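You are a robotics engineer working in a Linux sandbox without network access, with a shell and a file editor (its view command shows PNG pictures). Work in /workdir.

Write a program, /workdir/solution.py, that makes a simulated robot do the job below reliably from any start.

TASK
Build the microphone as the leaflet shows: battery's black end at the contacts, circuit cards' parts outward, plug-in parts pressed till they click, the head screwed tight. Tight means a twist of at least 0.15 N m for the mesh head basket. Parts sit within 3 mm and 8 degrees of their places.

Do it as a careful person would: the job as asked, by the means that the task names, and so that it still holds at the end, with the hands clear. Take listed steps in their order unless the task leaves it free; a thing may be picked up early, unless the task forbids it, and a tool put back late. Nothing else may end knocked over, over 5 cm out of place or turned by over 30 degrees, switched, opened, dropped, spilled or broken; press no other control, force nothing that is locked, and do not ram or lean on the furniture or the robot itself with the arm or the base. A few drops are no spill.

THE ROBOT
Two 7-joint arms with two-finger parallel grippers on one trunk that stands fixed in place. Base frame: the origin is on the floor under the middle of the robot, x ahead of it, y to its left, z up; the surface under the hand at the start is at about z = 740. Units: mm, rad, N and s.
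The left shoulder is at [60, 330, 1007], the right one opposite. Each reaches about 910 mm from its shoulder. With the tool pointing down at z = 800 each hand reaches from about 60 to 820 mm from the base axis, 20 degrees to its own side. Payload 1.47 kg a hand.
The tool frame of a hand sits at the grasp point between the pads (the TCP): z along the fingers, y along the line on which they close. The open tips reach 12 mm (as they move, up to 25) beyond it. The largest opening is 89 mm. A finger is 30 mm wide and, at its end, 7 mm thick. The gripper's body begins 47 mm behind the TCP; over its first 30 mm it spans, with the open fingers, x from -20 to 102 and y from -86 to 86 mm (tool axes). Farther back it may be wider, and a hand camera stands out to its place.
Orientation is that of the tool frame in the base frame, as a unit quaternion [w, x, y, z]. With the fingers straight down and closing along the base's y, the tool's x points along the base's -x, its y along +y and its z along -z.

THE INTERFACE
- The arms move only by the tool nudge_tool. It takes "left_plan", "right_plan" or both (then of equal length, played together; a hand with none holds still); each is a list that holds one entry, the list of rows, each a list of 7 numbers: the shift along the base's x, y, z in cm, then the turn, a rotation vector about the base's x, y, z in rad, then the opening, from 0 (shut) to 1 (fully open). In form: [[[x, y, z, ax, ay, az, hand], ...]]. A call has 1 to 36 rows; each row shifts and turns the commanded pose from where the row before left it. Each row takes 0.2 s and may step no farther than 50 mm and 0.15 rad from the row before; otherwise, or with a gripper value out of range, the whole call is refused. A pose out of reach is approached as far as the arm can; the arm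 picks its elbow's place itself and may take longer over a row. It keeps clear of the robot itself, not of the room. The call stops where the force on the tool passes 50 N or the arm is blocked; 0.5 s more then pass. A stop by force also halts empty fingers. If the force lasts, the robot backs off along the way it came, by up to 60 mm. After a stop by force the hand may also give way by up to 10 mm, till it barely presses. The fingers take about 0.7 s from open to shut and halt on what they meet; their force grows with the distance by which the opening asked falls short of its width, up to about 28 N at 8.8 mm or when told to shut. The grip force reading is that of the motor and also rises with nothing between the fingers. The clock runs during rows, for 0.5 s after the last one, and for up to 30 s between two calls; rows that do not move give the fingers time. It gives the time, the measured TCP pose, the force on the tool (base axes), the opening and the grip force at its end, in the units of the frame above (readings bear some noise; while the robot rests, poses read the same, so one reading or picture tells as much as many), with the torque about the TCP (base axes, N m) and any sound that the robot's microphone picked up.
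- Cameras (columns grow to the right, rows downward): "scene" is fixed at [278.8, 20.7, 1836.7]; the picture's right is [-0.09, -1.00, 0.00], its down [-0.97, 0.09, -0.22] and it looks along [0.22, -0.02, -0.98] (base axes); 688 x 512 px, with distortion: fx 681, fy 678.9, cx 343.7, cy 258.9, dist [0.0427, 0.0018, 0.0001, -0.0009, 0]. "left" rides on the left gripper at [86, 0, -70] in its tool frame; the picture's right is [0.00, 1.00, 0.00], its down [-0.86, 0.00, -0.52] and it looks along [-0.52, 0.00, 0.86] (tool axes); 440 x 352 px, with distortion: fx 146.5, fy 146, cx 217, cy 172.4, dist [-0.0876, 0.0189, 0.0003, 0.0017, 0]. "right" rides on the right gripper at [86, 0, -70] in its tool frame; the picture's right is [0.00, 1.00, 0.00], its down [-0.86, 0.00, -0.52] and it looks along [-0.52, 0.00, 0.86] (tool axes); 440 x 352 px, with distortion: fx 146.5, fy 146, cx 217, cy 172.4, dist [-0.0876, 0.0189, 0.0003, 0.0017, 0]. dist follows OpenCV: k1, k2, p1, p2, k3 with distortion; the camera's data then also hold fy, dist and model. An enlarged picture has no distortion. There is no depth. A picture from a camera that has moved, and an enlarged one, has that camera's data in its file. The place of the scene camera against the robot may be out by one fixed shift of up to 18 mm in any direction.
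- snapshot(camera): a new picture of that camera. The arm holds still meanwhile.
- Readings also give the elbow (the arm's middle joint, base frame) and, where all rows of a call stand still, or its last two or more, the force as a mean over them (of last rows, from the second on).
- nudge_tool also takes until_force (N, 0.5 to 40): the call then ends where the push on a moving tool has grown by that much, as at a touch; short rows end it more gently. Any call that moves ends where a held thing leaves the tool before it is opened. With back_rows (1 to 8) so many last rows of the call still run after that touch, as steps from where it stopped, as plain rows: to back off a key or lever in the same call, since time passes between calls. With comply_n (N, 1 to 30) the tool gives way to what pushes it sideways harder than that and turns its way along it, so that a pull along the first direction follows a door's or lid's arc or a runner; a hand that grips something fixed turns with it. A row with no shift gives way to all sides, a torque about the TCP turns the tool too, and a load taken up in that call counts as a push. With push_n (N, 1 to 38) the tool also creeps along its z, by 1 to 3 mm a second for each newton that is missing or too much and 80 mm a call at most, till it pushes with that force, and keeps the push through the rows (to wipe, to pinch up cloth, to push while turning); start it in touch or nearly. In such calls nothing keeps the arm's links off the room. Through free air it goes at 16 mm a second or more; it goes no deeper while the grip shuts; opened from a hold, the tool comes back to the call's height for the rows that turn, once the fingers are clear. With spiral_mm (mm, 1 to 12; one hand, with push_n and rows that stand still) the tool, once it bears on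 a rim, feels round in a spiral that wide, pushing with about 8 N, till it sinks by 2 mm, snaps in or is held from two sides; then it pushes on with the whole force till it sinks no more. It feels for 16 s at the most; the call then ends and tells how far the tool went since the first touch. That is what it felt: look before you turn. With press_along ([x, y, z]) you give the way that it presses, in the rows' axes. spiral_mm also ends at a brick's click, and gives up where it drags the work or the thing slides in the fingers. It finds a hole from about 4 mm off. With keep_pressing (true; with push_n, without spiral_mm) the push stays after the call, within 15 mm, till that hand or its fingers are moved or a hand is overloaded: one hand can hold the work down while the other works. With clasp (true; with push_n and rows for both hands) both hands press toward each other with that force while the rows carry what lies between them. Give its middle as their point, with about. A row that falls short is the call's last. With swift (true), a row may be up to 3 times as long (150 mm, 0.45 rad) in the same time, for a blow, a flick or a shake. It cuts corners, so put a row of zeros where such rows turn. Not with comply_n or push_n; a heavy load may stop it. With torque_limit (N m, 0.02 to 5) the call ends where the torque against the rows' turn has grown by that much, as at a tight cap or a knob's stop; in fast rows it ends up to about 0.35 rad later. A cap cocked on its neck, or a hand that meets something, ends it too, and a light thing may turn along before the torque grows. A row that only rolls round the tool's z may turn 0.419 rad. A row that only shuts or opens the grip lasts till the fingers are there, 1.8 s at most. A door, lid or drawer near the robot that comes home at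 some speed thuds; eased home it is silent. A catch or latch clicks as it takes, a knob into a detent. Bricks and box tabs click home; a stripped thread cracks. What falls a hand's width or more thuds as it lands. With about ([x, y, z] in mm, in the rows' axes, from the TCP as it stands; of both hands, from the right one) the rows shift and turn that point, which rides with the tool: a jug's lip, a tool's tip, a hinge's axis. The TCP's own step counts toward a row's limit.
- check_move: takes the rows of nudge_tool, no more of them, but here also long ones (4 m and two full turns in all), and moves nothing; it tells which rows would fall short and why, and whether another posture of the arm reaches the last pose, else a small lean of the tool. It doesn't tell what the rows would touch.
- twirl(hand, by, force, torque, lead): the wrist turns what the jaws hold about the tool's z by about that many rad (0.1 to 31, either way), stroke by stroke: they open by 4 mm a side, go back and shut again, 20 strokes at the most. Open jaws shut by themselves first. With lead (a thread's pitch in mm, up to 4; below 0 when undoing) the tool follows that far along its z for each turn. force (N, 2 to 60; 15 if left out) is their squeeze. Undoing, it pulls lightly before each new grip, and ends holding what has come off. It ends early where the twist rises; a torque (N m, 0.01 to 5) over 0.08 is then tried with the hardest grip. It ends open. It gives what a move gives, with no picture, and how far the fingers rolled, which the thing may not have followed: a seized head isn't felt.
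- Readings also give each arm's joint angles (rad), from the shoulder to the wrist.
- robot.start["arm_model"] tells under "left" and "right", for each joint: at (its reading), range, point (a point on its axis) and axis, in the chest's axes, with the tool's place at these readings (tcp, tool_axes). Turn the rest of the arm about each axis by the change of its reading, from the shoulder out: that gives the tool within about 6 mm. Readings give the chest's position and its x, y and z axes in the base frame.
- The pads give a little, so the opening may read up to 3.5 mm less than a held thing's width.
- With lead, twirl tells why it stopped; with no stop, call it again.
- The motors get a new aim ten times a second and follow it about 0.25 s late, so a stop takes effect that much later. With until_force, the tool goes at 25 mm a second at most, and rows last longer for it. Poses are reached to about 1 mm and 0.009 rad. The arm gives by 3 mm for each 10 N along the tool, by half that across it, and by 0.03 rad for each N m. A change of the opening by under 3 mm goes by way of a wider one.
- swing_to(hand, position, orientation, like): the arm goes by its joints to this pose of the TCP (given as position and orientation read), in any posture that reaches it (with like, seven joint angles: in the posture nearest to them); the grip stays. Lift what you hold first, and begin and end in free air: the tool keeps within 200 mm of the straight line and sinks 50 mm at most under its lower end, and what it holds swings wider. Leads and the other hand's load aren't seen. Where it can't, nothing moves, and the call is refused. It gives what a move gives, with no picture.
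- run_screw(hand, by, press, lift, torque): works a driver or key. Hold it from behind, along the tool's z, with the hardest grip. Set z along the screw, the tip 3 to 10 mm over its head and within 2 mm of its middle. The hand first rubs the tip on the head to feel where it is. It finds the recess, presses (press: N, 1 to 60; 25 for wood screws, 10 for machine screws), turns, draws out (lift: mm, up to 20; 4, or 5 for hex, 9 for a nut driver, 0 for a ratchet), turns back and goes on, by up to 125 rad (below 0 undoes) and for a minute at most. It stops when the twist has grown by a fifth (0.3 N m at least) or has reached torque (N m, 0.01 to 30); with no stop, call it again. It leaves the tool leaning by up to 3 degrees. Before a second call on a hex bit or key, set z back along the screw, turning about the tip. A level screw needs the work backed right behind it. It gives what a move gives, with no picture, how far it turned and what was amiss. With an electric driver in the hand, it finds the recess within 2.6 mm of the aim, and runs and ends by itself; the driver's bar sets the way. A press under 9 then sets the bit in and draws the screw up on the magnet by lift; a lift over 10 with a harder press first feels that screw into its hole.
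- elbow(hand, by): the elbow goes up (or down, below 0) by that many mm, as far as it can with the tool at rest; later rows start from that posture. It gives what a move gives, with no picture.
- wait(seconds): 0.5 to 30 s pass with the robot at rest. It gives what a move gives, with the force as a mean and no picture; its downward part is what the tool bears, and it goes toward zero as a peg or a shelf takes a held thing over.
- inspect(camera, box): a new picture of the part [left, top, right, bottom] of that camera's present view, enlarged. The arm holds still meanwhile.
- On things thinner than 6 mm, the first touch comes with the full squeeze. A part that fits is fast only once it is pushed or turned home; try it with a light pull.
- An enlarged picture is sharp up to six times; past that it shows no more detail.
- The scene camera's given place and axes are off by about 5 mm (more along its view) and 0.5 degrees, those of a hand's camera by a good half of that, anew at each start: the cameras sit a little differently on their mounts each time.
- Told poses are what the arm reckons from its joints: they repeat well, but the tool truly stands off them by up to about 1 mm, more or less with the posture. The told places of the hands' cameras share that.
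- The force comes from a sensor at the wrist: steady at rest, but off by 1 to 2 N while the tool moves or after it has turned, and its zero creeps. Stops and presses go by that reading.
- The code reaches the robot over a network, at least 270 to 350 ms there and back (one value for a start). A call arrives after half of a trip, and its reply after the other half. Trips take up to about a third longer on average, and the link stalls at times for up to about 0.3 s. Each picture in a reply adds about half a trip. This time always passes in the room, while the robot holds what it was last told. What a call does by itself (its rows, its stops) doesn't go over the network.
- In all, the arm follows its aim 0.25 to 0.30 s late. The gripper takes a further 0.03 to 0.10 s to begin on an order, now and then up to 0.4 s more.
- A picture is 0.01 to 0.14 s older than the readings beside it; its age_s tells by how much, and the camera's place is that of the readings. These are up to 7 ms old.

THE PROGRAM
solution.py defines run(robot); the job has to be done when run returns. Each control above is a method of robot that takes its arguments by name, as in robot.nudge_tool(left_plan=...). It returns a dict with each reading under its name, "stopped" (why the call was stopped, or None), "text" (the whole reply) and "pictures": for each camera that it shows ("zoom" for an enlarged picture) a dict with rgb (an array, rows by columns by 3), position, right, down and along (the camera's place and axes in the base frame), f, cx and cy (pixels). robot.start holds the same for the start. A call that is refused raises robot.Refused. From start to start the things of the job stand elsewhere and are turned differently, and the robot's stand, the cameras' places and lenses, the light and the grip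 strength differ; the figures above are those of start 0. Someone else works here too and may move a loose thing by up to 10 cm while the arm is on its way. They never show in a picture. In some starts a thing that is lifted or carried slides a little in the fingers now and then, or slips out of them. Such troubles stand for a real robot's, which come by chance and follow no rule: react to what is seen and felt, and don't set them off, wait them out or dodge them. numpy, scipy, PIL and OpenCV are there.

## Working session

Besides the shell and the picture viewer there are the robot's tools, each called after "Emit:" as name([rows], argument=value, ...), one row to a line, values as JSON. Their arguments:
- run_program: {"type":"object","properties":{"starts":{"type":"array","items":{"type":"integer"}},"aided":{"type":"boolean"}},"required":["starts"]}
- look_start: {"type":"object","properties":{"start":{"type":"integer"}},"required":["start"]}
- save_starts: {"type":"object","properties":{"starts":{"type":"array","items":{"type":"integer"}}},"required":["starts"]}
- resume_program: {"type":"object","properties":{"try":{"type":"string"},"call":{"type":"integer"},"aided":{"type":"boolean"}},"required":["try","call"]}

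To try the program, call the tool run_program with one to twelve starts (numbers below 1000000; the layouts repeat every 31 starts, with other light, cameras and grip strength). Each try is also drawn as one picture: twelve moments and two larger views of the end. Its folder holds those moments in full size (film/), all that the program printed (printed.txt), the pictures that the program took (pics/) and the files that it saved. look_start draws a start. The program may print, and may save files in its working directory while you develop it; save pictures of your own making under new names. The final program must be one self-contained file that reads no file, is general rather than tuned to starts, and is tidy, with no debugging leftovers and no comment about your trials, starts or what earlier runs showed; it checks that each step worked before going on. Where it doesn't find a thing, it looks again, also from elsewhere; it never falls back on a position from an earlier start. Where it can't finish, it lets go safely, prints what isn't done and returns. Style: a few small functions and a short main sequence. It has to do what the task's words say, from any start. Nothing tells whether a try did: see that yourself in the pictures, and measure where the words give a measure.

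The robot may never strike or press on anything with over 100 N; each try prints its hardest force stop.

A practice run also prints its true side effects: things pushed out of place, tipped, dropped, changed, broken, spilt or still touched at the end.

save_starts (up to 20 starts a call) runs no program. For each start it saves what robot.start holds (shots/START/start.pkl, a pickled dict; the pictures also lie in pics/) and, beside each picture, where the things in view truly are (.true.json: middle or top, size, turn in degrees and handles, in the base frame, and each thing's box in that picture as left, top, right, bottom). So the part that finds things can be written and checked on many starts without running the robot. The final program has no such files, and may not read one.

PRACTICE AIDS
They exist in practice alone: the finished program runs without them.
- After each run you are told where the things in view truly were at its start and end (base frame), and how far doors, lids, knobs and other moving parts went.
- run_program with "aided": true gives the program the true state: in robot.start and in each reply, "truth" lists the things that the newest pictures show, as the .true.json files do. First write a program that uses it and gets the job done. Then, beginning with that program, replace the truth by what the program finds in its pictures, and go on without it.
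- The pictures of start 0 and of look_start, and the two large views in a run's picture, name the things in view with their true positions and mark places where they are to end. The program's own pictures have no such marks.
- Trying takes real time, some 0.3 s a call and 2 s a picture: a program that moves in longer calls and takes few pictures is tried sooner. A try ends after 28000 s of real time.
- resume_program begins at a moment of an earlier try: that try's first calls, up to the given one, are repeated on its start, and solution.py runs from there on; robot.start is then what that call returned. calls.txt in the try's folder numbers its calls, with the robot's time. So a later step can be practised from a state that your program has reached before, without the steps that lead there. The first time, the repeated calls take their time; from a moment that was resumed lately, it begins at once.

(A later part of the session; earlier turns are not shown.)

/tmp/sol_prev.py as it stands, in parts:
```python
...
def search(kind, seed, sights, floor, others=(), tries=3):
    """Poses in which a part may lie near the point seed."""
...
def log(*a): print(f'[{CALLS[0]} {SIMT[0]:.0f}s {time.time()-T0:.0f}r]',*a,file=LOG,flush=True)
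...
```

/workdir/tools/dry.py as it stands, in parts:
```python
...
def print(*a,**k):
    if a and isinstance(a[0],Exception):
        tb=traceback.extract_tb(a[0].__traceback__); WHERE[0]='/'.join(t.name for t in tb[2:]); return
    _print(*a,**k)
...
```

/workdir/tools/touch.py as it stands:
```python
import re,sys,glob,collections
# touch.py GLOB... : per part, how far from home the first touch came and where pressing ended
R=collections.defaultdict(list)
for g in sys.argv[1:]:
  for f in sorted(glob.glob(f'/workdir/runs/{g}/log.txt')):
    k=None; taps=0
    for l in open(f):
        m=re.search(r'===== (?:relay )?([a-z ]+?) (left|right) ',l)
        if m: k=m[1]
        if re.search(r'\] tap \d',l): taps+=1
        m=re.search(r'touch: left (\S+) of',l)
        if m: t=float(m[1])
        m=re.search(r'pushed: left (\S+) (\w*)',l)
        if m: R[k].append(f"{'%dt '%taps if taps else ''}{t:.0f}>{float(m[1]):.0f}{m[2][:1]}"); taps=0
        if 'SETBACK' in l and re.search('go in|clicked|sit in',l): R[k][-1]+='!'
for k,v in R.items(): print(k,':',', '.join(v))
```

Emit:
run_program(starts=[10,4,3,9,12,14], aided=true)

```text
start 10: the program ran to its end; ended at 1337 s after 710 calls; force stops 0; side effects: none; picture: runs/028_start10/film.png
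truly, at the start (base frame, mm): microphone desk base middle [593.0, 1.0, 768.0], turned -88.0 degrees; rubber damping ring middle [442.0, -13.0, 756.0], turned 9.0 degrees; preamp circuit card middle [665.0, 264.0, 780.0], turned -88.0 degrees; preamp circuit card middle [662.0, 339.0, 780.0], turned -88.0 degrees; microphone body tube middle [756.0, 330.0, 776.0], turned -126.0 degrees; brass trim ring middle [584.0, -184.0, 765.0], turned -88.0 degrees; nine volt battery middle [593.0, 162.0, 758.0], turned 135.0 degrees; microphone frame middle [389.0, 133.0, 796.0], turned -95.0 degrees; capsule deck middle [462.0, 416.0, 758.0], turned 169.0 degrees; capsule saddle middle [474.0, 117.0, 761.0], turned 150.0 degrees; microphone capsule middle [564.0, 356.0, 761.0], turned 86.0 degrees; mesh head basket middle [710.0, -344.0, 785.0], turned -49.0 degrees; battery cover middle [538.0, 298.0, 760.0], turned 106.0 degrees; gain knob middle [528.0, -164.0, 758.0], turned 117.0 degrees; mute button cap middle [768.0, -252.0, 749.0], turned -82.0 degrees; pop filter middle [649.0, -317.0, 850.0], turned -88.0 degrees
truly, at the end (base frame, mm): microphone desk base middle [593.0, 1.0, 768.0], turned -88.0 degrees; rubber damping ring middle [633.0, 3.0, 780.0], turned 57.0 degrees; preamp circuit card middle [625.0, 2.0, 844.0], turned -87.0 degrees; preamp circuit card middle [640.0, 2.0, 844.0], turned 92.0 degrees; microphone body tube middle [633.0, 2.0, 843.0], turned 67.0 degrees; brass trim ring middle [632.0, 2.0, 887.0], turned -118.0 degrees; nine volt battery middle [565.0, 66.0, 782.0], turned -89.0 degrees; microphone frame middle [633.0, 2.0, 831.0], turned -87.0 degrees; capsule deck middle [633.0, 2.0, 889.0], turned -88.0 degrees; capsule saddle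 middle [633.0, 2.0, 898.0], turned 92.0 degrees; microphone capsule middle [633.0, 2.0, 923.0], turned 92.0 degrees; mesh head basket middle [633.0, 2.0, 928.0], turned 151.0 degrees; battery cover middle [566.0, 66.0, 784.0], turned 92.0 degrees; gain knob middle [547.0, -67.0, 785.0], turned 104.0 degrees; mute button cap middle [600.0, -65.0, 783.0], turned -88.0 degrees; pop filter middle [548.0, 0.0, 874.0], turned -87.0 degrees
done 15 calls 710 sim 1336.4 real 1284 cpu 269 MB 585

start 4: the program ran to its end; ended at 1307 s after 712 calls; force stops 0; side effects: none; picture: runs/028_start4/film.png
truly, at the start (base frame, mm): microphone desk base middle [550.0, -60.0, 768.0], turned -90.0 degrees; rubber damping ring middle [681.0, 29.0, 756.0], turned -124.0 degrees; preamp circuit card middle [631.0, 200.0, 780.0], turned -90.0 degrees; preamp circuit card middle [631.0, 275.0, 780.0], turned -90.0 degrees; microphone body tube middle [389.0, 312.0, 785.0], turned -124.0 degrees; brass trim ring middle [535.0, -245.0, 765.0], turned -90.0 degrees; nine volt battery middle [576.0, 158.0, 758.0], turned -166.0 degrees; microphone frame middle [343.0, 207.0, 796.0], turned -172.0 degrees; capsule deck middle [384.0, 79.0, 758.0], turned -15.0 degrees; capsule saddle middle [643.0, 316.0, 761.0], turned 25.0 degrees; microphone capsule middle [680.0, 205.0, 754.0], turned 137.0 degrees; mesh head basket middle [452.0, -258.0, 785.0], turned -107.0 degrees; battery cover middle [426.0, 167.0, 760.0], turned 129.0 degrees; gain knob middle [331.0, -155.0, 749.0], turned 116.0 degrees; mute button cap middle [532.0, -448.0, 756.0], turned 123.0 degrees; pop filter middle [595.0, -380.0, 850.0], turned -90.0 degrees
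truly, at the end (base frame, mm): microphone desk base middle [551.0, -60.0, 768.0], turned -90.0 degrees; rubber damping ring middle [591.0, -60.0, 780.0], turned -64.0 degrees; preamp circuit card middle [583.0, -60.0, 844.0], turned -90.0 degrees; preamp circuit card middle [598.0, -60.0, 844.0], turned 91.0 degrees; microphone body tube middle [591.0, -59.0, 843.0], turned 11.0 degrees; brass trim ring middle [591.0, -60.0, 887.0], turned -55.0 degrees; nine volt battery middle [525.0, 6.0, 782.0], turned -90.0 degrees; microphone frame middle [591.0, -60.0, 831.0], turned -90.0 degrees; capsule deck middle [591.0, -60.0, 889.0], turned 90.0 degrees; mesh head basket middle [591.0, -60.0, 928.0], turned -129.0 degrees; battery cover middle [526.0, 6.0, 784.0], turned -90.0 degrees; gain knob middle [502.0, -126.0, 785.0], turned 87.0 degrees; mute button cap middle [555.0, -126.0, 783.0], turned 180.0 degrees; pop filter middle [506.0, -60.0, 874.0], turned -92.0 degrees
the card does not go in
done 15 calls 712 sim 1307.0 real 1259 cpu 201 MB 589

start 3: the program ran to its end; ended at 1339 s after 739 calls; force stops 0; side effects: none; picture: runs/028_start3/film.png
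truly, at the start (base frame, mm): microphone desk base middle [664.0, -19.0, 768.0], turned -70.0 degrees; rubber damping ring middle [457.0, 103.0, 753.0], turned 122.0 degrees; preamp circuit card middle [731.0, 250.0, 780.0], turned -90.0 degrees; preamp circuit card middle [731.0, 325.0, 780.0], turned -90.0 degrees; microphone body tube middle [441.0, 312.0, 776.0], turned 70.0 degrees; brass trim ring middle [635.0, -195.0, 765.0], turned -90.0 degrees; nine volt battery middle [623.0, 296.0, 758.0], turned -65.0 degrees; microphone frame middle [659.0, 220.0, 805.0], turned -53.0 degrees; capsule deck middle [671.0, 481.0, 749.0], turned -122.0 degrees; capsule saddle middle [768.0, 133.0, 761.0], turned 11.0 degrees; microphone capsule middle [757.0, 212.0, 754.0], turned -98.0 degrees; mesh head basket middle [493.0, -32.0, 785.0], turned 5.0 degrees; battery cover middle [500.0, 220.0, 760.0], turned 45.0 degrees; gain knob middle [493.0, -163.0, 758.0], turned -175.0 degrees; mute button cap middle [512.0, -292.0, 756.0], turned 122.0 degrees; pop filter middle [695.0, -330.0, 850.0], turned -90.0 degrees
truly, at the end (base frame, mm): microphone desk base middle [664.0, -19.0, 768.0], turned -70.0 degrees; rubber damping ring middle [703.0, -5.0, 780.0], turned -127.0 degrees; preamp circuit card middle [695.0, -8.0, 844.0], turned -70.0 degrees; preamp circuit card middle [709.0, -3.0, 844.0], turned 110.0 degrees; microphone body tube middle [702.0, -5.0, 843.0], turned -46.0 degrees; brass trim ring middle [702.0, -5.0, 887.0], turned -85.0 degrees; nine volt battery middle [619.0, 35.0, 782.0], turned -70.0 degrees; microphone frame middle [702.0, -5.0, 831.0], turned 110.0 degrees; capsule deck middle [702.0, -5.0, 889.0], turned 108.0 degrees;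 capsule saddle middle [702.0, -5.0, 898.0], turned -70.0 degrees; mesh head basket middle [702.0, -5.0, 928.0], turned -45.0 degrees; battery cover middle [619.0, 35.0, 784.0], turned 110.0 degrees; gain knob middle [641.0, -97.0, 785.0], turned 9.0 degrees; mute button cap middle [691.0, -79.0, 783.0], turned 109.0 degrees; pop filter middle [622.0, -34.0, 874.0], turned -69.0 degrees
done 15 calls 739 sim 1338.8 real 1261 cpu 189 MB 585

start 9: the program ran to its end; ended at 1454 s after 786 calls; force stops 0; side effects: none; picture: runs/028_start9/film.png
truly, at the start (base frame, mm): microphone desk base middle [708.0, -55.0, 768.0], turned -179.0 degrees; rubber damping ring middle [497.0, -246.0, 756.0], turned -175.0 degrees; preamp circuit card middle [740.0, 163.0, 780.0], turned -91.0 degrees; preamp circuit card middle [742.0, 238.0, 780.0], turned -91.0 degrees; microphone body tube middle [830.0, 185.0, 776.0], turned -12.0 degrees; brass trim ring middle [635.0, -280.0, 765.0], turned -91.0 degrees; nine volt battery middle [475.0, 167.0, 758.0], turned 87.0 degrees; microphone frame middle [510.0, 275.0, 805.0], turned 46.0 degrees; capsule deck middle [653.0, 155.0, 758.0], turned 94.0 degrees; capsule saddle middle [439.0, 203.0, 746.0], turned -119.0 degrees; microphone capsule middle [765.0, 309.0, 754.0], turned 55.0 degrees; mesh head basket middle [778.0, -455.0, 785.0], turned 54.0 degrees; battery cover middle [557.0, 66.0, 760.0], turned 32.0 degrees; gain knob middle [672.0, 91.0, 758.0], turned -16.0 degrees; mute button cap middle [532.0, -114.0, 756.0], turned 128.0 degrees; pop filter middle [692.0, -416.0, 850.0], turned -91.0 degrees
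truly, at the end (base frame, mm): microphone desk base middle [707.0, -62.0, 768.0], turned 179.0 degrees; rubber damping ring middle [706.0, -102.0, 780.0], turned -10.0 degrees; preamp circuit card middle [706.0, -109.0, 844.0], turned -1.0 degrees; preamp circuit card middle [706.0, -94.0, 844.0], turned 179.0 degrees; microphone body tube middle [707.0, -102.0, 843.0], turned -22.0 degrees; brass trim ring middle [706.0, -102.0, 887.0], turned 165.0 degrees; nine volt battery middle [773.0, -38.0, 782.0], turned 179.0 degrees; microphone frame middle [706.0, -102.0, 831.0], turned 179.0 degrees; capsule deck middle [706.0, -102.0, 889.0], turned -1.0 degrees; capsule saddle middle [706.0, -102.0, 898.0], turned 0.0 degrees; microphone capsule middle [706.0, -102.0, 923.0], turned 0.0 degrees; mesh head basket middle [706.0, -102.0, 928.0], turned 63.0 degrees; battery cover middle [773.0, -38.0, 784.0], turned -1.0 degrees; gain knob middle [641.0, -13.0, 785.0], turned 134.0 degrees; mute button cap middle [641.0, -66.0, 783.0], turned 89.0 degrees; pop filter middle [707.0, -17.0, 874.0], turned -178.0 degrees
the saddle slipped out of the fingers
the basket does not sit in its place
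done 15 calls 786 sim 1453.4 real 1374 cpu 236 MB 585

start 12: the program ran to its end; ended at 1955 s after 1177 calls; force stops 0; side effects: none; picture: runs/028_start12/film.png
truly, at the start (base frame, mm): microphone desk base middle [600.0, -10.0, 768.0], turned -90.0 degrees; rubber damping ring middle [755.0, 231.0, 753.0], turned 62.0 degrees; preamp circuit card middle [681.0, 250.0, 780.0], turned -90.0 degrees; preamp circuit card middle [681.0, 325.0, 780.0], turned -90.0 degrees; microphone body tube middle [797.0, 81.0, 763.0], turned 94.0 degrees; brass trim ring middle [585.0, -195.0, 765.0], turned -90.0 degrees; nine volt battery middle [385.0, 251.0, 749.0], turned -177.0 degrees; microphone frame middle [461.0, 309.0, 805.0], turned -162.0 degrees; capsule deck middle [643.0, 387.0, 758.0], turned -73.0 degrees; capsule saddle middle [623.0, 298.0, 761.0], turned -135.0 degrees; microphone capsule middle [525.0, 385.0, 754.0], turned -123.0 degrees; mesh head basket middle [444.0, -278.0, 785.0], turned -79.0 degrees; battery cover middle [497.0, 152.0, 760.0], turned -122.0 degrees; gain knob middle [467.0, 25.0, 758.0], turned -49.0 degrees; mute button cap middle [739.0, -298.0, 756.0], turned 163.0 degrees; pop filter middle [645.0, -330.0, 850.0], turned -90.0 degrees
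truly, at the end (base frame, mm): microphone desk base middle [600.0, -10.0, 768.0], turned -90.0 degrees; rubber damping ring middle [640.0, -9.0, 780.0], turned 0.0 degrees; preamp circuit card middle [633.0, -10.0, 844.0], turned -90.0 degrees; preamp circuit card middle [648.0, -10.0, 844.0], turned 91.0 degrees; microphone body tube middle [640.0, -10.0, 843.0], turned -111.0 degrees; brass trim ring middle [586.0, -196.0, 765.0], turned -90.0 degrees; nine volt battery middle [574.0, 57.0, 782.0], turned -90.0 degrees; microphone frame middle [640.0, -10.0, 831.0], turned -90.0 degrees; capsule deck middle [640.0, -10.0, 889.0], turned -90.0 degrees; capsule saddle middle [640.0, -10.0, 898.0], turned -90.0 degrees; microphone capsule middle [640.0, -10.0, 923.0], turned 90.0 degrees; mesh head basket middle [444.0, -278.0, 785.0], turned -79.0 degrees; battery cover middle [575.0, 56.0, 784.0], turned -91.0 degrees; gain knob middle [552.0, -76.0, 785.0], turned -66.0 degrees; mute button cap middle [605.0, -76.0, 783.0], turned 0.0 degrees; pop filter middle [645.0, -330.0, 850.0], turned -90.0 degrees
the battery cover is not where it was seen
the deck slipped out of the fingers
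the capsule does not go in
the capsule does not go in
the capsule has shifted in the fingers
the brass ring slipped out of the fingers
the brass ring is not where it was seen
there is no room to take the brass ring
the brass ring is not where it was seen
there is no room to take the brass ring
the brass ring is not where it was seen
the brass ring is not where it was seen
FAILED Setback('giving up')
done 12 calls 1177 sim 1954.3 real 2156 cpu 811 MB 597

start 14: the program ran to its end; ended at 1234 s after 672 calls; force stops 0; side effects: none; picture: runs/028_start14/film.png
truly, at the start (base frame, mm): microphone desk base middle [593.0, 80.0, 768.0], turned -94.0 degrees; rubber damping ring middle [540.0, -62.0, 756.0], turned -169.0 degrees; preamp circuit card middle [636.0, 313.0, 780.0], turned -91.0 degrees; preamp circuit card middle [638.0, 388.0, 780.0], turned -91.0 degrees; microphone body tube middle [463.0, 508.0, 780.0], turned 167.0 degrees; brass trim ring middle [532.0, -130.0, 765.0], turned -91.0 degrees; nine volt battery middle [465.0, 330.0, 758.0], turned 130.0 degrees; microphone frame middle [551.0, 231.0, 805.0], turned 28.0 degrees; capsule deck middle [608.0, 459.0, 758.0], turned 170.0 degrees; capsule saddle middle [696.0, 468.0, 761.0], turned -86.0 degrees; microphone capsule middle [555.0, 338.0, 754.0], turned -48.0 degrees; mesh head basket middle [740.0, -199.0, 765.0], turned 75.0 degrees; battery cover middle [361.0, 303.0, 758.0], turned -39.0 degrees; gain knob middle [408.0, 202.0, 758.0], turned -159.0 degrees; mute button cap middle [520.0, -285.0, 756.0], turned -37.0 degrees; pop filter middle [589.0, -266.0, 850.0], turned -91.0 degrees
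truly, at the end (base frame, mm): microphone desk base middle [593.0, 80.0, 768.0], turned -94.0 degrees; rubber damping ring middle [632.0, 76.0, 780.0], turned 21.0 degrees; preamp circuit card middle [625.0, 77.0, 844.0], turned -94.0 degrees; preamp circuit card middle [640.0, 77.0, 844.0], turned 86.0 degrees; microphone body tube middle [633.0, 77.0, 843.0], turned 42.0 degrees; brass trim ring middle [633.0, 77.0, 887.0], turned -20.0 degrees; nine volt battery middle [572.0, 148.0, 782.0], turned -95.0 degrees; microphone frame middle [633.0, 77.0, 831.0], turned -94.0 degrees; capsule deck middle [633.0, 77.0, 889.0], turned 86.0 degrees; capsule saddle middle [633.0, 77.0, 898.0], turned -94.0 degrees; microphone capsule middle [633.0, 77.0, 923.0], turned 85.0 degrees; mesh head basket middle [633.0, 77.0, 928.0], turned 120.0 degrees; battery cover middle [573.0, 148.0, 784.0], turned -94.0 degrees; gain knob middle [540.0, 18.0, 785.0], turned 61.0 degrees; mute button cap middle [593.0, 14.0, 783.0], turned -4.0 degrees; pop filter middle [548.0, 83.0, 874.0], turned -96.0 degrees
done 15 calls 672 sim 1233.7 real 1153 cpu 207 MB 589
```

```bash
cd /workdir && sed -n '/STATE 12 /,$p' runs/028_start12/log.txt | grep -v "went\|arrive\|relay spot" | cut -c1-230 | head -50; ls runs/028_start12 | tr '\n' ' ' | cut -c1-100
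```

```text
[700 1215s 1203r] STATE 12 at call 700
[700 1215s 1210r] ===== brass ring right 2.5 51.6 [0. 0. 2.] lean 0 slope 0 71.6
[705 1234s 1219r] examine brass ring ['2359/0.34', '2359/0.34'] 1 sup 0.64 (585.0,-194.4,760.2) yaw -0.1 z(-0.012,-0.003,1.00) [ 1.24  0.96 -0.97  0.2  -0.7  -0.  ]
[707 1238s 1220r] at part [0.32 0.1  0.28] [ 0.1 -0.2 -0.3]
[709 1243s 1224r]     nudge_tool {'until_force': 8} {'stopped': 'stopped in row 4 (right hand): the held thing left the tool; the commanded pose is now the'}
[711 1246s 1225r] SETBACK the brass ring slipped out of the fingers
[748 1258s 1251r] survey base 0.50 mat (579.0,-10.7,749.2) yaw -90.0 z(0.000,0.000,1.00)
[748 1258s 1256r] survey brass ring 0.00 NONE basket 0.40 (BAD e8 t0)
[784 1289s 1283r] survey base 0.64 mat (580.5,-9.4,749.2) yaw -89.8 z(0.000,0.000,1.00)
[784 1289s 1289r] survey brass ring 0.00 NONE basket 0.55 (BAD e8 t0)
[812 1322s 1312r] survey base 0.49 mat (577.9,-10.9,749.2) yaw -89.9 z(0.000,0.000,1.00)
[812 1322s 1317r] survey brass ring 0.49 (BAD e228 t87) basket 0.48
[812 1322s 1319r] ===== brass ring right 6.9 51.6 [0.  3.9 7.1] lean 75 slope 26 71.6
[818 1361s 1331r] examine brass ring ['0/0.00', '235/0.05'] 12 sup 0.28 (818.8,-157.8,765.7) yaw 160.1 z(0.337,0.941,-0.04) [  9.5    0.67  -0.28  -5.45   0.03 -15.79]
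[818 1361s 1331r] SETBACK the brass ring is not where it was seen
[855 1376s 1360r] survey base 0.58 mat (579.2,-10.5,749.2) yaw -90.0 z(0.000,0.000,1.00)
[855 1376s 1366r] survey brass ring 0.00 NONE basket 0.50
[891 1407s 1395r] survey base 0.53 mat (578.6,-10.4,749.2) yaw -90.1 z(0.000,0.000,1.00)
[891 1407s 1402r] survey brass ring 0.29 (BAD e541 t88) basket 0.37
[897 1468s 1487r] examine brass ring ['0/0.00', '591/0.15'] 12 sup 0.45 (891.3,252.9,765.2) yaw 164.2 z(0.176,0.955,-0.24) [  3.06   4.03  -1.62 -15.33   0.7   -5.05]
[897 1468s 1489r] ===== brass ring left 11.3 51.6 [ 0.    0.17 -4.24] lean 75 slope 41 57.6
[902 1486s 1498r] examine brass ring ['0/0.00', '666/0.17'] 2 sup 0.68 (894.5,249.4,759.3) yaw 174.5 z(0.099,0.994,0.04) [ 2.87 -3.33 -4.71 16.26 -0.84  4.55]
[902 1486s 1566r] SETBACK there is no room to take the brass ring
[939 1529s 1606r] survey base 0.64 mat (580.3,-10.0,749.2) yaw -89.9 z(0.000,0.000,1.00)
[939 1529s 1612r] survey brass ring 0.00 NONE basket 0.56 (BAD e7 t0)
[967 1566s 1639r] survey base 0.50 mat (578.6,-10.5,749.2) yaw -90.0 z(0.000,0.000,1.00)
[967 1566s 1646r] survey brass ring 0.43 (BAD e229 t87) basket 0.51 (BAD e6 t0)
[967 1566s 1649r] ===== brass ring right 7.5 51.6 [ 0.   -3.97 11.22] lean 75 slope 26 71.6
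[973 1608s 1662r] examine brass ring ['0/0.00', '0/0.00'] 10 sup 0.11 (814.2,-151.1,765.9) yaw -5.4 z(-0.094,-0.996,0.00) [ 2.62 -0.89  0.04 -3.06  0.27 -1.79]
[973 1608s 1662r] SETBACK the brass ring is not where it was seen
[1010 1623s 1693r] survey base 0.58 mat (579.5,-10.4,749.2) yaw -89.9 z(0.000,0.000,1.00)
[1010 1623s 1700r] survey brass ring 0.35 (BAD e542 t88) basket 0.58 (BAD e9 t0)
[1016 1684s 1781r] examine brass ring ['0/0.00', '757/0.21'] 6 sup 0.69 (893.1,245.8,763.4) yaw 157.3 z(0.373,0.920,-0.12) [  3.89  -2.74  -2.89  -9.08  -0.16 -18.56]
[1016 1684s 1849r] SETBACK there is no room to take the brass ring
[1053 1729s 1896r] survey base 0.54 mat (579.2,-10.6,749.1) yaw -89.9 z(0.000,0.000,1.00)
[1053 1729s 1901r] survey brass ring 0.00 NONE basket 0.40 (BAD e9 t0)
[1089 1763s 1942r] survey base 0.66 mat (580.7,-10.5,749.1) yaw -89.9 z(0.000,0.000,1.00)
[1089 1763s 1950r] survey brass ring 0.19 (BAD e762 t88) basket 0.59 (BAD e8 t0)
[1089 1763s 1953r] ===== brass ring left 3.0 51.6 [0.   2.02 0.5 ] lean 30 slope 62 71.6
[1095 1808s 1966r] examine brass ring ['0/0.00', '805/0.23'] 9 sup 0.54 (669.4,573.0,775.5) yaw 79.9 z(-0.939,0.045,-0.34) [-12.16  12.53   8.32   0.65 -18.26  -1.84]
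[1095 1808s 1968r] ===== brass ring left 2.7 51.6 [  0.   -17.32  -6.  ] lean 60 slope 21 71.6
[1099 1822s 1976r] examine brass ring ['0/0.00', '0/0.00'] 9 sup 0.05 (654.6,577.5,756.0) yaw 102.3 z(0.608,-0.064,0.79) [ -8.65   4.07 -15.07  -2.88 -32.13  -3.51]
[1099 1822s 1976r] SETBACK the brass ring is not where it was seen
[1128 1836s 2005r] survey base 0.50 mat (578.4,-10.0,749.1) yaw -90.0 z(0.000,0.000,1.00)
[1128 1836s 2013r] survey brass ring 0.47 (BAD e229 t87) basket 0.52 (BAD e6 t0)
[1128 1836s 2017r] ===== brass ring right 5.6 51.6 [ 0.    2.79 -0.89] lean 75 slope 36 71.6
[1134 1878s 2031r] examine brass ring ['0/0.00', '0/0.00'] 13 sup 0.18 (814.7,-159.7,765.7) yaw -12.8 z(0.219,0.976,0.00) [ 4.35 -2.52 -0.1  -2.74  0.26 -9.1 ]
[1134 1878s 2031r] SETBACK the brass ring is not where it was seen
[1171 1894s 2064r] survey base 0.58 mat (579.6,-10.4,749.1) yaw -89.9 z(0.000,0.000,1.00)
[1171 1894s 2071r] survey brass ring 0.33 (BAD e542 t88) basket 0.57 (BAD e9 t0)
calib_39.jpg calib_39.pkl calib_41.jpg calib_41.pkl calib_43.jpg calib_43.pkl calib_46.jpg calib_46.
```

```bash
cd /workdir && python3 tools/touch.py 'runs/028_start*' | cut -c1-220; cat tools/show.py
```

```text
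__name__='x'
exec(open('/workdir/tools/det.py').read())
# show.py RUN name[:key]... : dumped views with the fitted outline
run='runs/'+sys.argv[1]; ims=[]
for a in sys.argv[2:]:
    n,*key=a.split(':'); v=loadview(f'{run}/{n}'); d=v.d
    if n.startswith('site'):
        s=Shape(*SHAPES['base'].pieces,*[p.moved(seat) for k,seat in d['built'] for p in SHAPES[k].pieces]); items=[(s,d['T'])]
    elif 'kind' in d: items=[(SHAPES[d['kind']],d[k]) for k in key or ['T'] if k in d]
    else: items=[]
    im=overlay(v,items,2,None,.65); im=cv2.resize(im,(800,int(800*im.shape[0]/im.shape[1])),interpolation=cv2.INTER_AREA)[:640]
    im=np.vstack([im,np.zeros((640-len(im),800,3),'u1')]); cv2.putText(im,a,(5,20),0,.6,(255,255,255),2); ims.append(im)
while len(ims)%2: ims.append(ims[0]*0)
cv2.imwrite('view/a.png',np.vstack([np.hstack(ims[i:i+2]) for i in range(0,len(ims),2)])[...,::-1])
```

```bash
cd /workdir && for r in 027_start5 027_start11 027_start13 027_start17 028_start9 028_start12; do grep -B4 -A4 "SETBACK.*slipped" runs/$r/log.txt | grep -v "went\|arrive\|relay spot\|survey base" | cut -c1-200 | sed "s/^/$r /"; done; grep -B2 -A1 "left the tool" runs/028_start12/trace.txt runs/028_start9/trace.txt | cut -c1-330; head -12 tools/touch.py
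```

```text
027_start13 [626 1192s 1381r] at part [-0.98  1.84 -0.17] [-0.2 -0.6  0.2]
027_start13 [630 1196s 1384r] hold 0.83 0.92 47.3 [-0.07  0.12  0.43 -0.03 -0.22  0.01] [-0.43  0.12  0.81 -0.03 -0.3   0.  ]
027_start13 [631 1199s 1386r]     nudge_tool {} {'stopped': 'stopped in row 7 (left hand): the held thing left the tool; the commanded pose is now the '}
027_start13 [631 1199s 1386r] SETBACK the tube slipped out of the fingers
027_start13 [661 1213s 1424r] survey tube 0.00 NONE deck 0.83 saddle 0.82 capsule 0.60 basket 0.41 (BAD e10 t1)
028_start9 [493 868s 882r] hold 0.79 0.64 18.1 [ 0.43  0.04  0.48 -0.04  0.54  0.07] [ 1.75  0.05  1.56 -0.1   7.21  0.12]
028_start9 [493 868s 891r]    cramped route 4.739600866311845
028_start9 [497 893s 910r]     nudge_tool {} {'stopped': 'stopped in row 23 (right hand): the held thing left the tool; the commanded pose is now th', 'heard': 'thud'}
028_start9 [497 893s 910r] SETBACK the saddle slipped out of the fingers
028_start9 [535 904s 956r] survey saddle 0.53 capsule 0.63 basket 0.62 (BAD e6 t2)
028_start12 [441 766s 786r] at part [ 0.87 -0.09  0.47] [-0.1  0.1 -0.1]
028_start12 [443 770s 790r]     nudge_tool {'until_force': 8} {'stopped': 'stopped in row 4 (left hand): the held thing left the tool; the commanded pose is now the '}
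028_start12 [445 773s 791r] SETBACK the deck slipped out of the fingers
028_start12 [474 786s 829r] survey deck 0.76 saddle 0.80 capsule 0.57 basket 0.51 (BAD e6 t0)
028_start12 --
028_start12 [705 1234s 1219r] examine brass ring ['2359/0.34', '2359/0.34'] 1 sup 0.64 (585.0,-194.4,760.2) yaw -0.1 z(-0.012,-0.003,1.00) [ 1.24  0.96 -0.97  0.2  -0.7  -0.  ]
028_start12 [707 1238s 1220r] at part [0.32 0.1  0.28] [ 0.1 -0.2 -0.3]
028_start12 [709 1243s 1224r]     nudge_tool {'until_force': 8} {'stopped': 'stopped in row 4 (right hand): the held thing left the tool; the commanded pose is now the'}
028_start12 [711 1246s 1225r] SETBACK the brass ring slipped out of the fingers
028_start12 [748 1258s 1256r] survey brass ring 0.00 NONE basket 0.40 (BAD e8 t0)
runs/028_start12/trace.txt-441 l 4 [ -1.61   4.81 -19.35] {'until_force': 6} -> [643.4 386.4 778.3] F [-0.1  0.1 -0.1] T [ 0.   -0.02  0.  ] 63.2  
runs/028_start12/trace.txt-442 l 1 [0. 0. 0.] {} -> [644.3 386.1 779.9] F [ 0.5 -0.1  3.1] T [ 0.06 -0.08  0.  ] 42.8  
runs/028_start12/trace.txt:443 l 4 [ 0.  0. 22.] {'until_force': 8} -> [643.7 386.  800.2] F [-0.1  0.1  0. ] T [-0.02 -0.01 -0.01] 0.0  stopped in row 4 (left hand): the held thing left the tool; the commanded pose is now the measured one
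runs/028_start12/trace.txt-444 l 1 [0. 0. 0.] {} -> [643.6 386.1 800.2] F [-0.1  0.2  0.1] T [-0.04 -0.01  0.  ] 63.2  
--
runs/028_start12/trace.txt-707 r 4 [  0.25   0.07 -20.  ] {'until_force': 6} -> [ 585.  -194.4  784.7] F [ 0.1 -0.2 -0.3] T [0.02 0.   0.  ] 71.6  
runs/028_start12/trace.txt-708 r 1 [0. 0. 0.] {} -> [ 585.  -194.4  785. ] F [ 0.3 -0.4  0. ] T [0.05 0.02 0.01] 51.2  
runs/028_start12/trace.txt:709 r 4 [ 0.  0. 22.] {'until_force': 8} -> [ 584.9 -194.4  807. ] F [-0.2  0.2 -0.3] T [-0.03 -0.02 -0.01] 0.0  stopped in row 4 (right hand): the held thing left the tool; the commanded pose is now the measured one
runs/028_start12/trace.txt-710 r 1 [0. 0. 0.] {} -> [ 584.9 -194.4  806.9] F [-0.2  0.3 -0.4] T [-0.05 -0.02  0.  ] 71.2  
--
runs/028_start9/trace.txt-492 r 4 [ 0.  0. 22.] {'until_force': 8} -> [414.5 215.5 792. ] F [ 0.  -0.1 -0.2] T [ 0.02 -0.01  0.  ] 18.1  
runs/028_start9/trace.txt-494 r 30 [ 295.34 -381.84   88.32] {} -> [ 710.4 -166.3  881.4] F [ 0.5 -0.1  0.8] T [-0.09  0.04  0.06] 18.1  
runs/028_start9/trace.txt:497 r 30 [-0.39 49.23 63.85] {} -> [ 564.6 -256.7 1060.1] F [ 0.7  1.3 -2.9] T [-0.07  0.07  0.04] 0.0 thud stopped in row 23 (right hand): the held thing left the tool; the commanded pose is now the measured one
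runs/028_start9/trace.txt-498 r 15 [ -24.6 -163.3  139.9] {} -> [ 540.1 -422.8 1202.3] F [0.8 0.2 0.4] T [-0.04  0.14  0.  ] 0.0  
import re,sys,glob,collections
# touch.py GLOB... : per part, how far from home the first touch came and where pressing ended
R=collections.defaultdict(list)
for g in sys.argv[1:]:
  for f in sorted(glob.glob(f'/workdir/runs/{g}/log.txt')):
    k=None; taps=0
    for l in open(f):
        m=re.search(r'===== (?:relay )?([a-z ]+?) (left|right) ',l)
        if m: k=m[1]
        if re.search(r'\] tap \d',l): taps+=1
        m=re.search(r'touch: left (\S+) of',l)
        if m: t=float(m[1])
```

```bash
cd /workdir && python3 tools/touch.py '028_start*' | cut -c1-200; cat > tools/qual.py <<'E'
import re,sys,glob,collections
R=collections.defaultdict(list); S=collections.defaultdict(list)
for g in sys.argv[1:]:
  for f in sorted(glob.glob(f'/workdir/runs/{g}/log.txt')):
    for l in open(f):
        m=re.search(r"examine ([a-z ]+) \['\S+', '\d+/(\S+)'\] \d+ sup (\S+)",l)
        if m: R[m[1]].append((float(m[2]),float(m[3])))
        m=re.search(r"SEAT ([a-z ]+) \[([^\]]*)\]",l)
        if m: S[m[1]].append(max(map(float,m[2].split())))
for k,v in R.items(): print(k,len(v),sorted(v)[:4],'minsup',sorted(s for q,s in v)[:3])
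for k,v in S.items(): print('seat',k,sorted(v)[:6])
E
python3 tools/qual.py '028_start*'; grep -h "refit base" runs/028_start9/log.txt | cut -c1-150
```

```text
battery : 1t -0>-0, 1t -1>-1, 1t -1>-1, 1t -1>-1, 1t -1>-1, 8t 2>2
rubber ring : 1t 1>1, 1t 1>1, 1t 1>1, 12t 1>1, 1t 1>0, 1t 0>0
mute cap : 1t 2>0s, 1t 1>-1s, 1t 2>0s, 1t 2>0s, 8t 3>2s, 1t 2>1s
gain knob : 1t 1>1s, 1t 0>0s, 1t 1>-0s, 1t -0>-0s, 1t 1>1s, 1t 0>-1s
battery cover : 2t 1>0s, 1t 1>1s, 21t 0>0s, 2t 1>-0s, 1t 0>0s, 19t 0>0s
frame : 15t 2>0s, 1t 9>-1s, 2t 1>0s, 1t 2>0s, 2t 1>0s, 1t 0>-1s
card : 1t -1>-1, 1t -0>-0, 1t 0>0, 2t 0>0, 1t -0>-0, 1t -0>-0, 1t -1>-1, 1t -1>-1, 25t 43>40!, 1t -2>-2, 1t -1>-1, 1t -1>-1, 1t -1>-1
tube : 1t 0>-0, 1t 0>0, 1t 0>-0, 1t -0>-0, 1t -0>-1, 1t 0>0
deck : 1t 2>1s, 1t 1>1s, 1t 2>1s, 25t 9>-0s, 1t 2>1s, 1t 2>2s
saddle : 1t 1>-0s, 1t 2>0s, 1t 0>-1s, 2t 2>-0s, 1t 0>-0s, 1t 1>-0s
capsule : 2t 0>0s, 11t 2>-15!, 3t 1>-1!, 2t -0>-0s, 1t -0>-0s, 3t 1>0s, 5t -0>-0s, 1t -0>-0s
brass ring : 1t -1>-1, 1t -1>-1, 1t -1>-1, 1t -0>-0, 1t -0>-0
basket : -2>-2, -1>-1, -1>-1, -1>-1, 0>0!
pop filter : 6t 0>0s, 1t 2>1s, 1t 2>1s, 1t 0>0s, 1t 1>-0s
battery 7 [(0.59, 0.73), (0.6, 0.63), (0.65, 0.74), (0.67, 0.73)] minsup [0.63, 0.73, 0.73]
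rubber ring 6 [(0.66, 0.66), (0.71, 0.74), (0.71, 0.76), (0.75, 0.75)] minsup [0.66, 0.74, 0.75]
mute cap 9 [(0.67, 0.85), (0.69, 0.86), (0.71, 0.82), (0.71, 0.84)] minsup [0.82, 0.83, 0.84]
gain knob 6 [(0.75, 0.73), (0.82, 0.77), (0.86, 0.76), (0.86, 0.78)] minsup [0.73, 0.75, 0.76]
battery cover 7 [(0.0, 0.03), (0.76, 0.68), (0.76, 0.73), (0.8, 0.76)] minsup [0.03, 0.68, 0.73]
frame 6 [(0.52, 0.67), (0.61, 0.67), (0.63, 0.7), (0.64, 0.67)] minsup [0.67, 0.67, 0.67]
card 12 [(0.28, 0.68), (0.3, 0.69), (0.3, 0.7), (0.32, 0.71)] minsup [0.68, 0.69, 0.7]
tube 6 [(0.36, 0.66), (0.36, 0.73), (0.42, 0.74), (0.49, 0.8)] minsup [0.61, 0.66, 0.73]
deck 7 [(0.64, 0.68), (0.75, 0.68), (0.76, 0.67), (0.81, 0.81)] minsup [0.67, 0.68, 0.68]
saddle 7 [(0.64, 0.71), (0.71, 0.72), (0.71, 0.78), (0.72, 0.84)] minsup [0.71, 0.72, 0.78]
capsule 7 [(0.55, 0.71), (0.65, 0.75), (0.67, 0.73), (0.7, 0.74)] minsup [0.71, 0.73, 0.74]
brass ring 15 [(0.0, 0.05), (0.0, 0.11), (0.0, 0.18), (0.05, 0.28)] minsup [0.05, 0.11, 0.18]
basket 5 [(0.49, 0.44), (0.55, 0.52), (0.56, 0.63), (0.6, 0.58)] minsup [0.44, 0.52, 0.58]
pop filter 5 [(0.36, 0.74), (0.36, 0.85), (0.43, 0.75), (0.43, 0.86)] minsup [0.74, 0.75, 0.75]
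seat battery [0.68, 0.74, 0.75, 0.75, 0.78, 0.8]
seat rubber ring [0.76, 0.78, 0.78, 0.79, 0.81, 0.86]
seat card [0.72, 0.73, 0.74, 0.74, 0.75, 0.79]
seat tube [0.75, 0.76, 0.77, 0.8, 0.81, 0.86]
seat brass ring [0.83, 0.84, 0.85, 0.88, 0.89]
seat basket [0.08, 0.17, 0.26, 0.38, 0.53, 0.65]
[123 215s 374r] refit base [0.74 0.81] [-4.54  0.23  0.19  0.28  0.21  0.28] [ 0.04 -0.07 -0.16] (707.7,-54.1,748.3) yaw -179.4 z(0.001,0.002,1.00)
[169 297s 440r] refit base [0.53 0.69] [-0.04 -0.43  0.82 -0.15  0.06 -0.  ] [-0.38  0.27 -0.34] (707.4,-54.5,749.0) yaw -179.3 z(0.002,0.002,1.00)
[206 350s 483r] refit base [0.66 0.72] [ 0.07 -0.85  0.17  0.01  0.02 -0.16] [ 0.56 -0.05  0.04] (708.1,-54.5,748.9) yaw -179.5 z(0.001,0.001,1.00)
[240 417s 538r] refit base [0.54 0.59] [ 0.17 -0.43  1.13  0.18 -0.02  0.11] [ 0.55 -0.36 -0.19] (708.8,-55.3,749.9) yaw -179.4 z(0.001,-0.002,1.00)
[271 469s 576r] refit base [0.7  0.66] [-1.44  1.49 -1.02 -0.16  0.01  0.02] [-0.23 -0.05 -0.11] (707.1,-53.9,748.7) yaw -179.4 z(0.001,0.001,1.00)
[343 606s 690r] refit base [0.51 0.73] [ 1.25 -1.09  1.42 -0.09  0.02 -0.18] [-0.35  0.28  0.82] (708.0,-54.7,751.0) yaw -179.6 z(0.001,0.003,1.00)
[375 664s 731r] refit base [0.67 0.72] [ 1.22 -0.37 -1.24  0.02 -0.18  0.1 ] [-0.15  0.23  0.36] (709.1,-54.8,750.1) yaw -179.4 z(-0.002,0.002,1.00)
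[406 710s 763r] refit base [0.61 0.61] [ 0.54  0.64 -2.15  0.33 -0.1  -0.19] [-0.47 -0.41  0.88] (708.7,-54.6,748.3) yaw -179.5 z(-0.004,-0.003,1.00)
[438 759s 797r] refit base [0.62 0.61] [ 0.29 -0.64  0.89 -0.35  0.1  -0.09] [-0.12  0.06 -0.19] (709.2,-54.5,748.9) yaw -179.4 z(-0.001,0.001,1.00)
[469 823s 849r] refit base [0.68 0.64] [-1.27  0.99 -0.41  0.21  0.25  0.15] [-0.02 -0.07 -0.53] (707.6,-53.9,748.2) yaw -179.4 z(0.004,-0.001,1.00)
[557 978s 989r] refit base [0.61 0.69] [ 0.26  0.18  1.22 -0.05 -0.13 -0.05] [-0.11  0.02  0.25] (707.8,-53.7,749.6) yaw -179.4 z(0.002,-0.000,1.00)
[589 1048s 1043r] refit base [0.58 0.73] [ 1.12 -1.36 -0.21  0.06 -0.09 -0.03] [-0.24  0.35  0.37] (708.7,-54.8,749.8) yaw -179.5 z(0.000,-0.001,1.00)
[620 1108s 1092r] refit base [0.61 0.64] [-1.29  0.62 -1.55 -0.23  0.06  0.12] [0.   0.03 0.17] (707.4,-54.1,748.4) yaw -179.3 z(0.001,0.002,1.00)
[650 1167s 1142r] refit base [0.58 0.56] [ 0.54  1.28 -0.43  0.28 -0.02 -0.02] [ 0.13 -0.57  0.22] (708.1,-53.3,748.7) yaw -179.4 z(-0.001,-0.002,1.00
[776 1426s 1356r] refit base [0.59 0.56] [ 0.57 -5.77  0.07  0.31 -0.24  0.19] [0.31 0.02 0.47] (707.4,-62.3,749.3) yaw 179.7 z(0.002,-0.004,1.00)
```

```bash
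cd /workdir && sed -n '/STATE 11 /,/STATE 12 /p' runs/028_start12/log.txt | grep -v "went\|arrive\|relay spot\|nudge_tool\|survey" | cut -c1-190 | awk '!/ tap / || (++n%6==1)' | head -60
```

```text
[537 922s 923r] STATE 11 at call 537
[537 922s 925r] ===== capsule left 3.1 29.9 [ 0.   3.  25.1] lean 90 slope 0 49.9
[542 936s 934r] examine capsule ['2833/0.70', '2833/0.70'] 6 sup 0.78 (541.6,374.9,753.4) yaw 57.5 z(-0.843,0.537,0.01) [ 1.09  1.44 -0.32  0.    0.35 -0.42]
[547 946s 938r] at part [ 0.16 -0.46  0.48] [0.  0.  0.4]
[550 949s 941r] hold 0.80 0.81 30.0 [-0.05  0.02 -0.13  0.13 -0.17 -0.04] [ 0.27  0.01 -0.47  0.12 -0.01 -0.04]
[557 961s 951r] hold 0.58 0.60 29.6 [ 0.08  0.05  0.02 -0.03 -0.7   0.12] [ 0.51  0.04 -0.39 -0.04 -0.81  0.13]
[557 961s 952r] refit base [0.68 0.78] [ 0.74 -0.37  1.02  0.02 -0.03  0.28] [-0.17  0.01  0.25] (600.6,-10.7,749.8) yaw -89.5 z(0.001,0.001,1.00)
[564 973s 959r] tap 1 height 0.4 [ 0.45 -0.32] [ 0.  -0.3  0.8]
[576 991s 977r] tap 7 height 0.5 [-0.33  1.98] [0.1 0.  0.9]
[585 1005s 991r] touch: left 1.7 of 7.0 [ 0.2 -2.4  2.3]
[586 1008s 993r]    push 7 {} [-1.  -1.7  6.7]
[587 1010s 996r]    push 14 {} [-2.5 -0.7 13.3]
[588 1013s 999r]    push 22 {} [-3.6 -0.7 20.9]
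[589 1015s 1002r]    short [-1.3  -0.2  14.5  -0.    0.01 -0.  ] [ 1.03  0.58 -0.27  2.02 -2.2   1.12 -0.33]
[589 1015s 1002r]    push 30 {} [-3.9  0.3 27. ]
[590 1018s 1005r]    push 4 {} [ 3.1 -3.2  3.6]
[590 1018s 1005r] pushed: left -14.9  [ 3.1 -3.2  3.6] [  2.66  -1.36 -14.92  -0.01  -0.58  -0.07]
[592 1022s 1010r] SETBACK the capsule does not go in
[600 1026s 1016r] hold 0.10 0.62 29.6 [-0.28  0.05 -0.27 -0.08  0.82  0.1 ] [-14.57   0.09  -2.63  -0.12  -1.79   0.12]
[600 1026s 1017r] refit base [0.65 0.76] [-0.32 -0.05 -0.24  0.01  0.03  0.24] [ 0.27 -0.05  0.15] (600.6,-10.8,749.7) yaw -89.3 z(0.001,0.001,1.00)
[609 1042s 1026r] tap 2 height -0.8 [-0.77  1.11] [ 0.  -0.2  1.2]
[612 1048s 1031r] touch: left 0.6 of 7.0 [-0.6 -0.3  0.7]
[613 1050s 1034r]    push 7 {} [-2.3 -0.1  6.5]
[614 1052s 1037r]    push 14 {} [-3.7  1.  13.9]
[615 1055s 1040r]    push 22 {} [-5.2  2.5 22.4]
[616 1058s 1044r]    push 30 {} [-8.5  4.1 29.9]
[617 1060s 1047r]    push 4 {} [ 2.4 -1.4  4.2]
[617 1060s 1047r] pushed: left -0.6  [ 2.4 -1.4  4.2] [ 2.55 -1.74 -0.56 -0.29 -0.3   0.06]
[619 1064s 1051r] SETBACK the capsule does not go in
[626 1068s 1058r] hold 0.64 0.65 29.6 [-0.72 -0.03 -0.27 -0.11  1.35  0.15] [-1.08  0.   -0.04 -0.06  1.99  0.13]
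[626 1068s 1058r] refit base [0.63 0.8 ] [ 0.66 -0.08 -0.46 -0.05  0.03  0.51] [-0.1   0.22 -0.  ] (601.1,-10.7,749.2) yaw -88.8 z(0.002,0.002,1.00)
[626 1068s 1058r] SETBACK the capsule has shifted in the fingers
[626 1068s 1101r] ===== put away capsule
[668 1126s 1161r] ===== capsule right 3.7 29.9 [ 2.74  3.   32.62] lean 90 slope 0 49.9
[674 1175s 1174r] examine capsule ['3154/0.75', '3154/0.75'] 6 sup 0.80 (434.3,124.1,754.8) yaw -68.6 z(0.931,0.365,0.00) [ 0.8   1.05  0.91 -0.2   0.02 -0.47]
[676 1180s 1176r] at part [ 0.05 -0.38 -1.76] [-0.1  0.   0.1]
[679 1183s 1179r] hold 0.84 0.84 30.0 [ 0.35  0.24  0.5   0.02 -0.27  0.32] [ 0.27  0.25  0.66  0.01 -0.1   0.31]
[686 1192s 1187r] hold 0.82 0.82 30.0 [ 0.04 -0.   -0.07  0.04  0.3   0.18] [ 0.11 -0.   -0.15  0.05  0.47  0.2 ]
[686 1192s 1187r] refit base [0.74 0.85] [-0.11  0.72  0.3   0.14 -0.02 -0.28] [-0.27 -0.05  0.14] (600.7,-10.0,749.7) yaw -89.1 z(0.001,-0.001,1.00)
[696 1209s 1198r] touch: left -0.3 of 7.0 [-0.5 -0.2 -0.7]
[697 1212s 1200r]    push 7 {} [-4.  -1.5  6.9]
[697 1212s 1200r] pushed: left -0.4 snap [-4.  -1.5  6.9] [-0.51  0.01 -0.38  0.17 -0.26 -0.38]
[700 1215s 1203r] SEATED capsule TRUE off [ 0.   -0.    1.02] yaw 0 tilt 0 foot 155
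[700 1215s 1203r] STATE 12 at call 700
```

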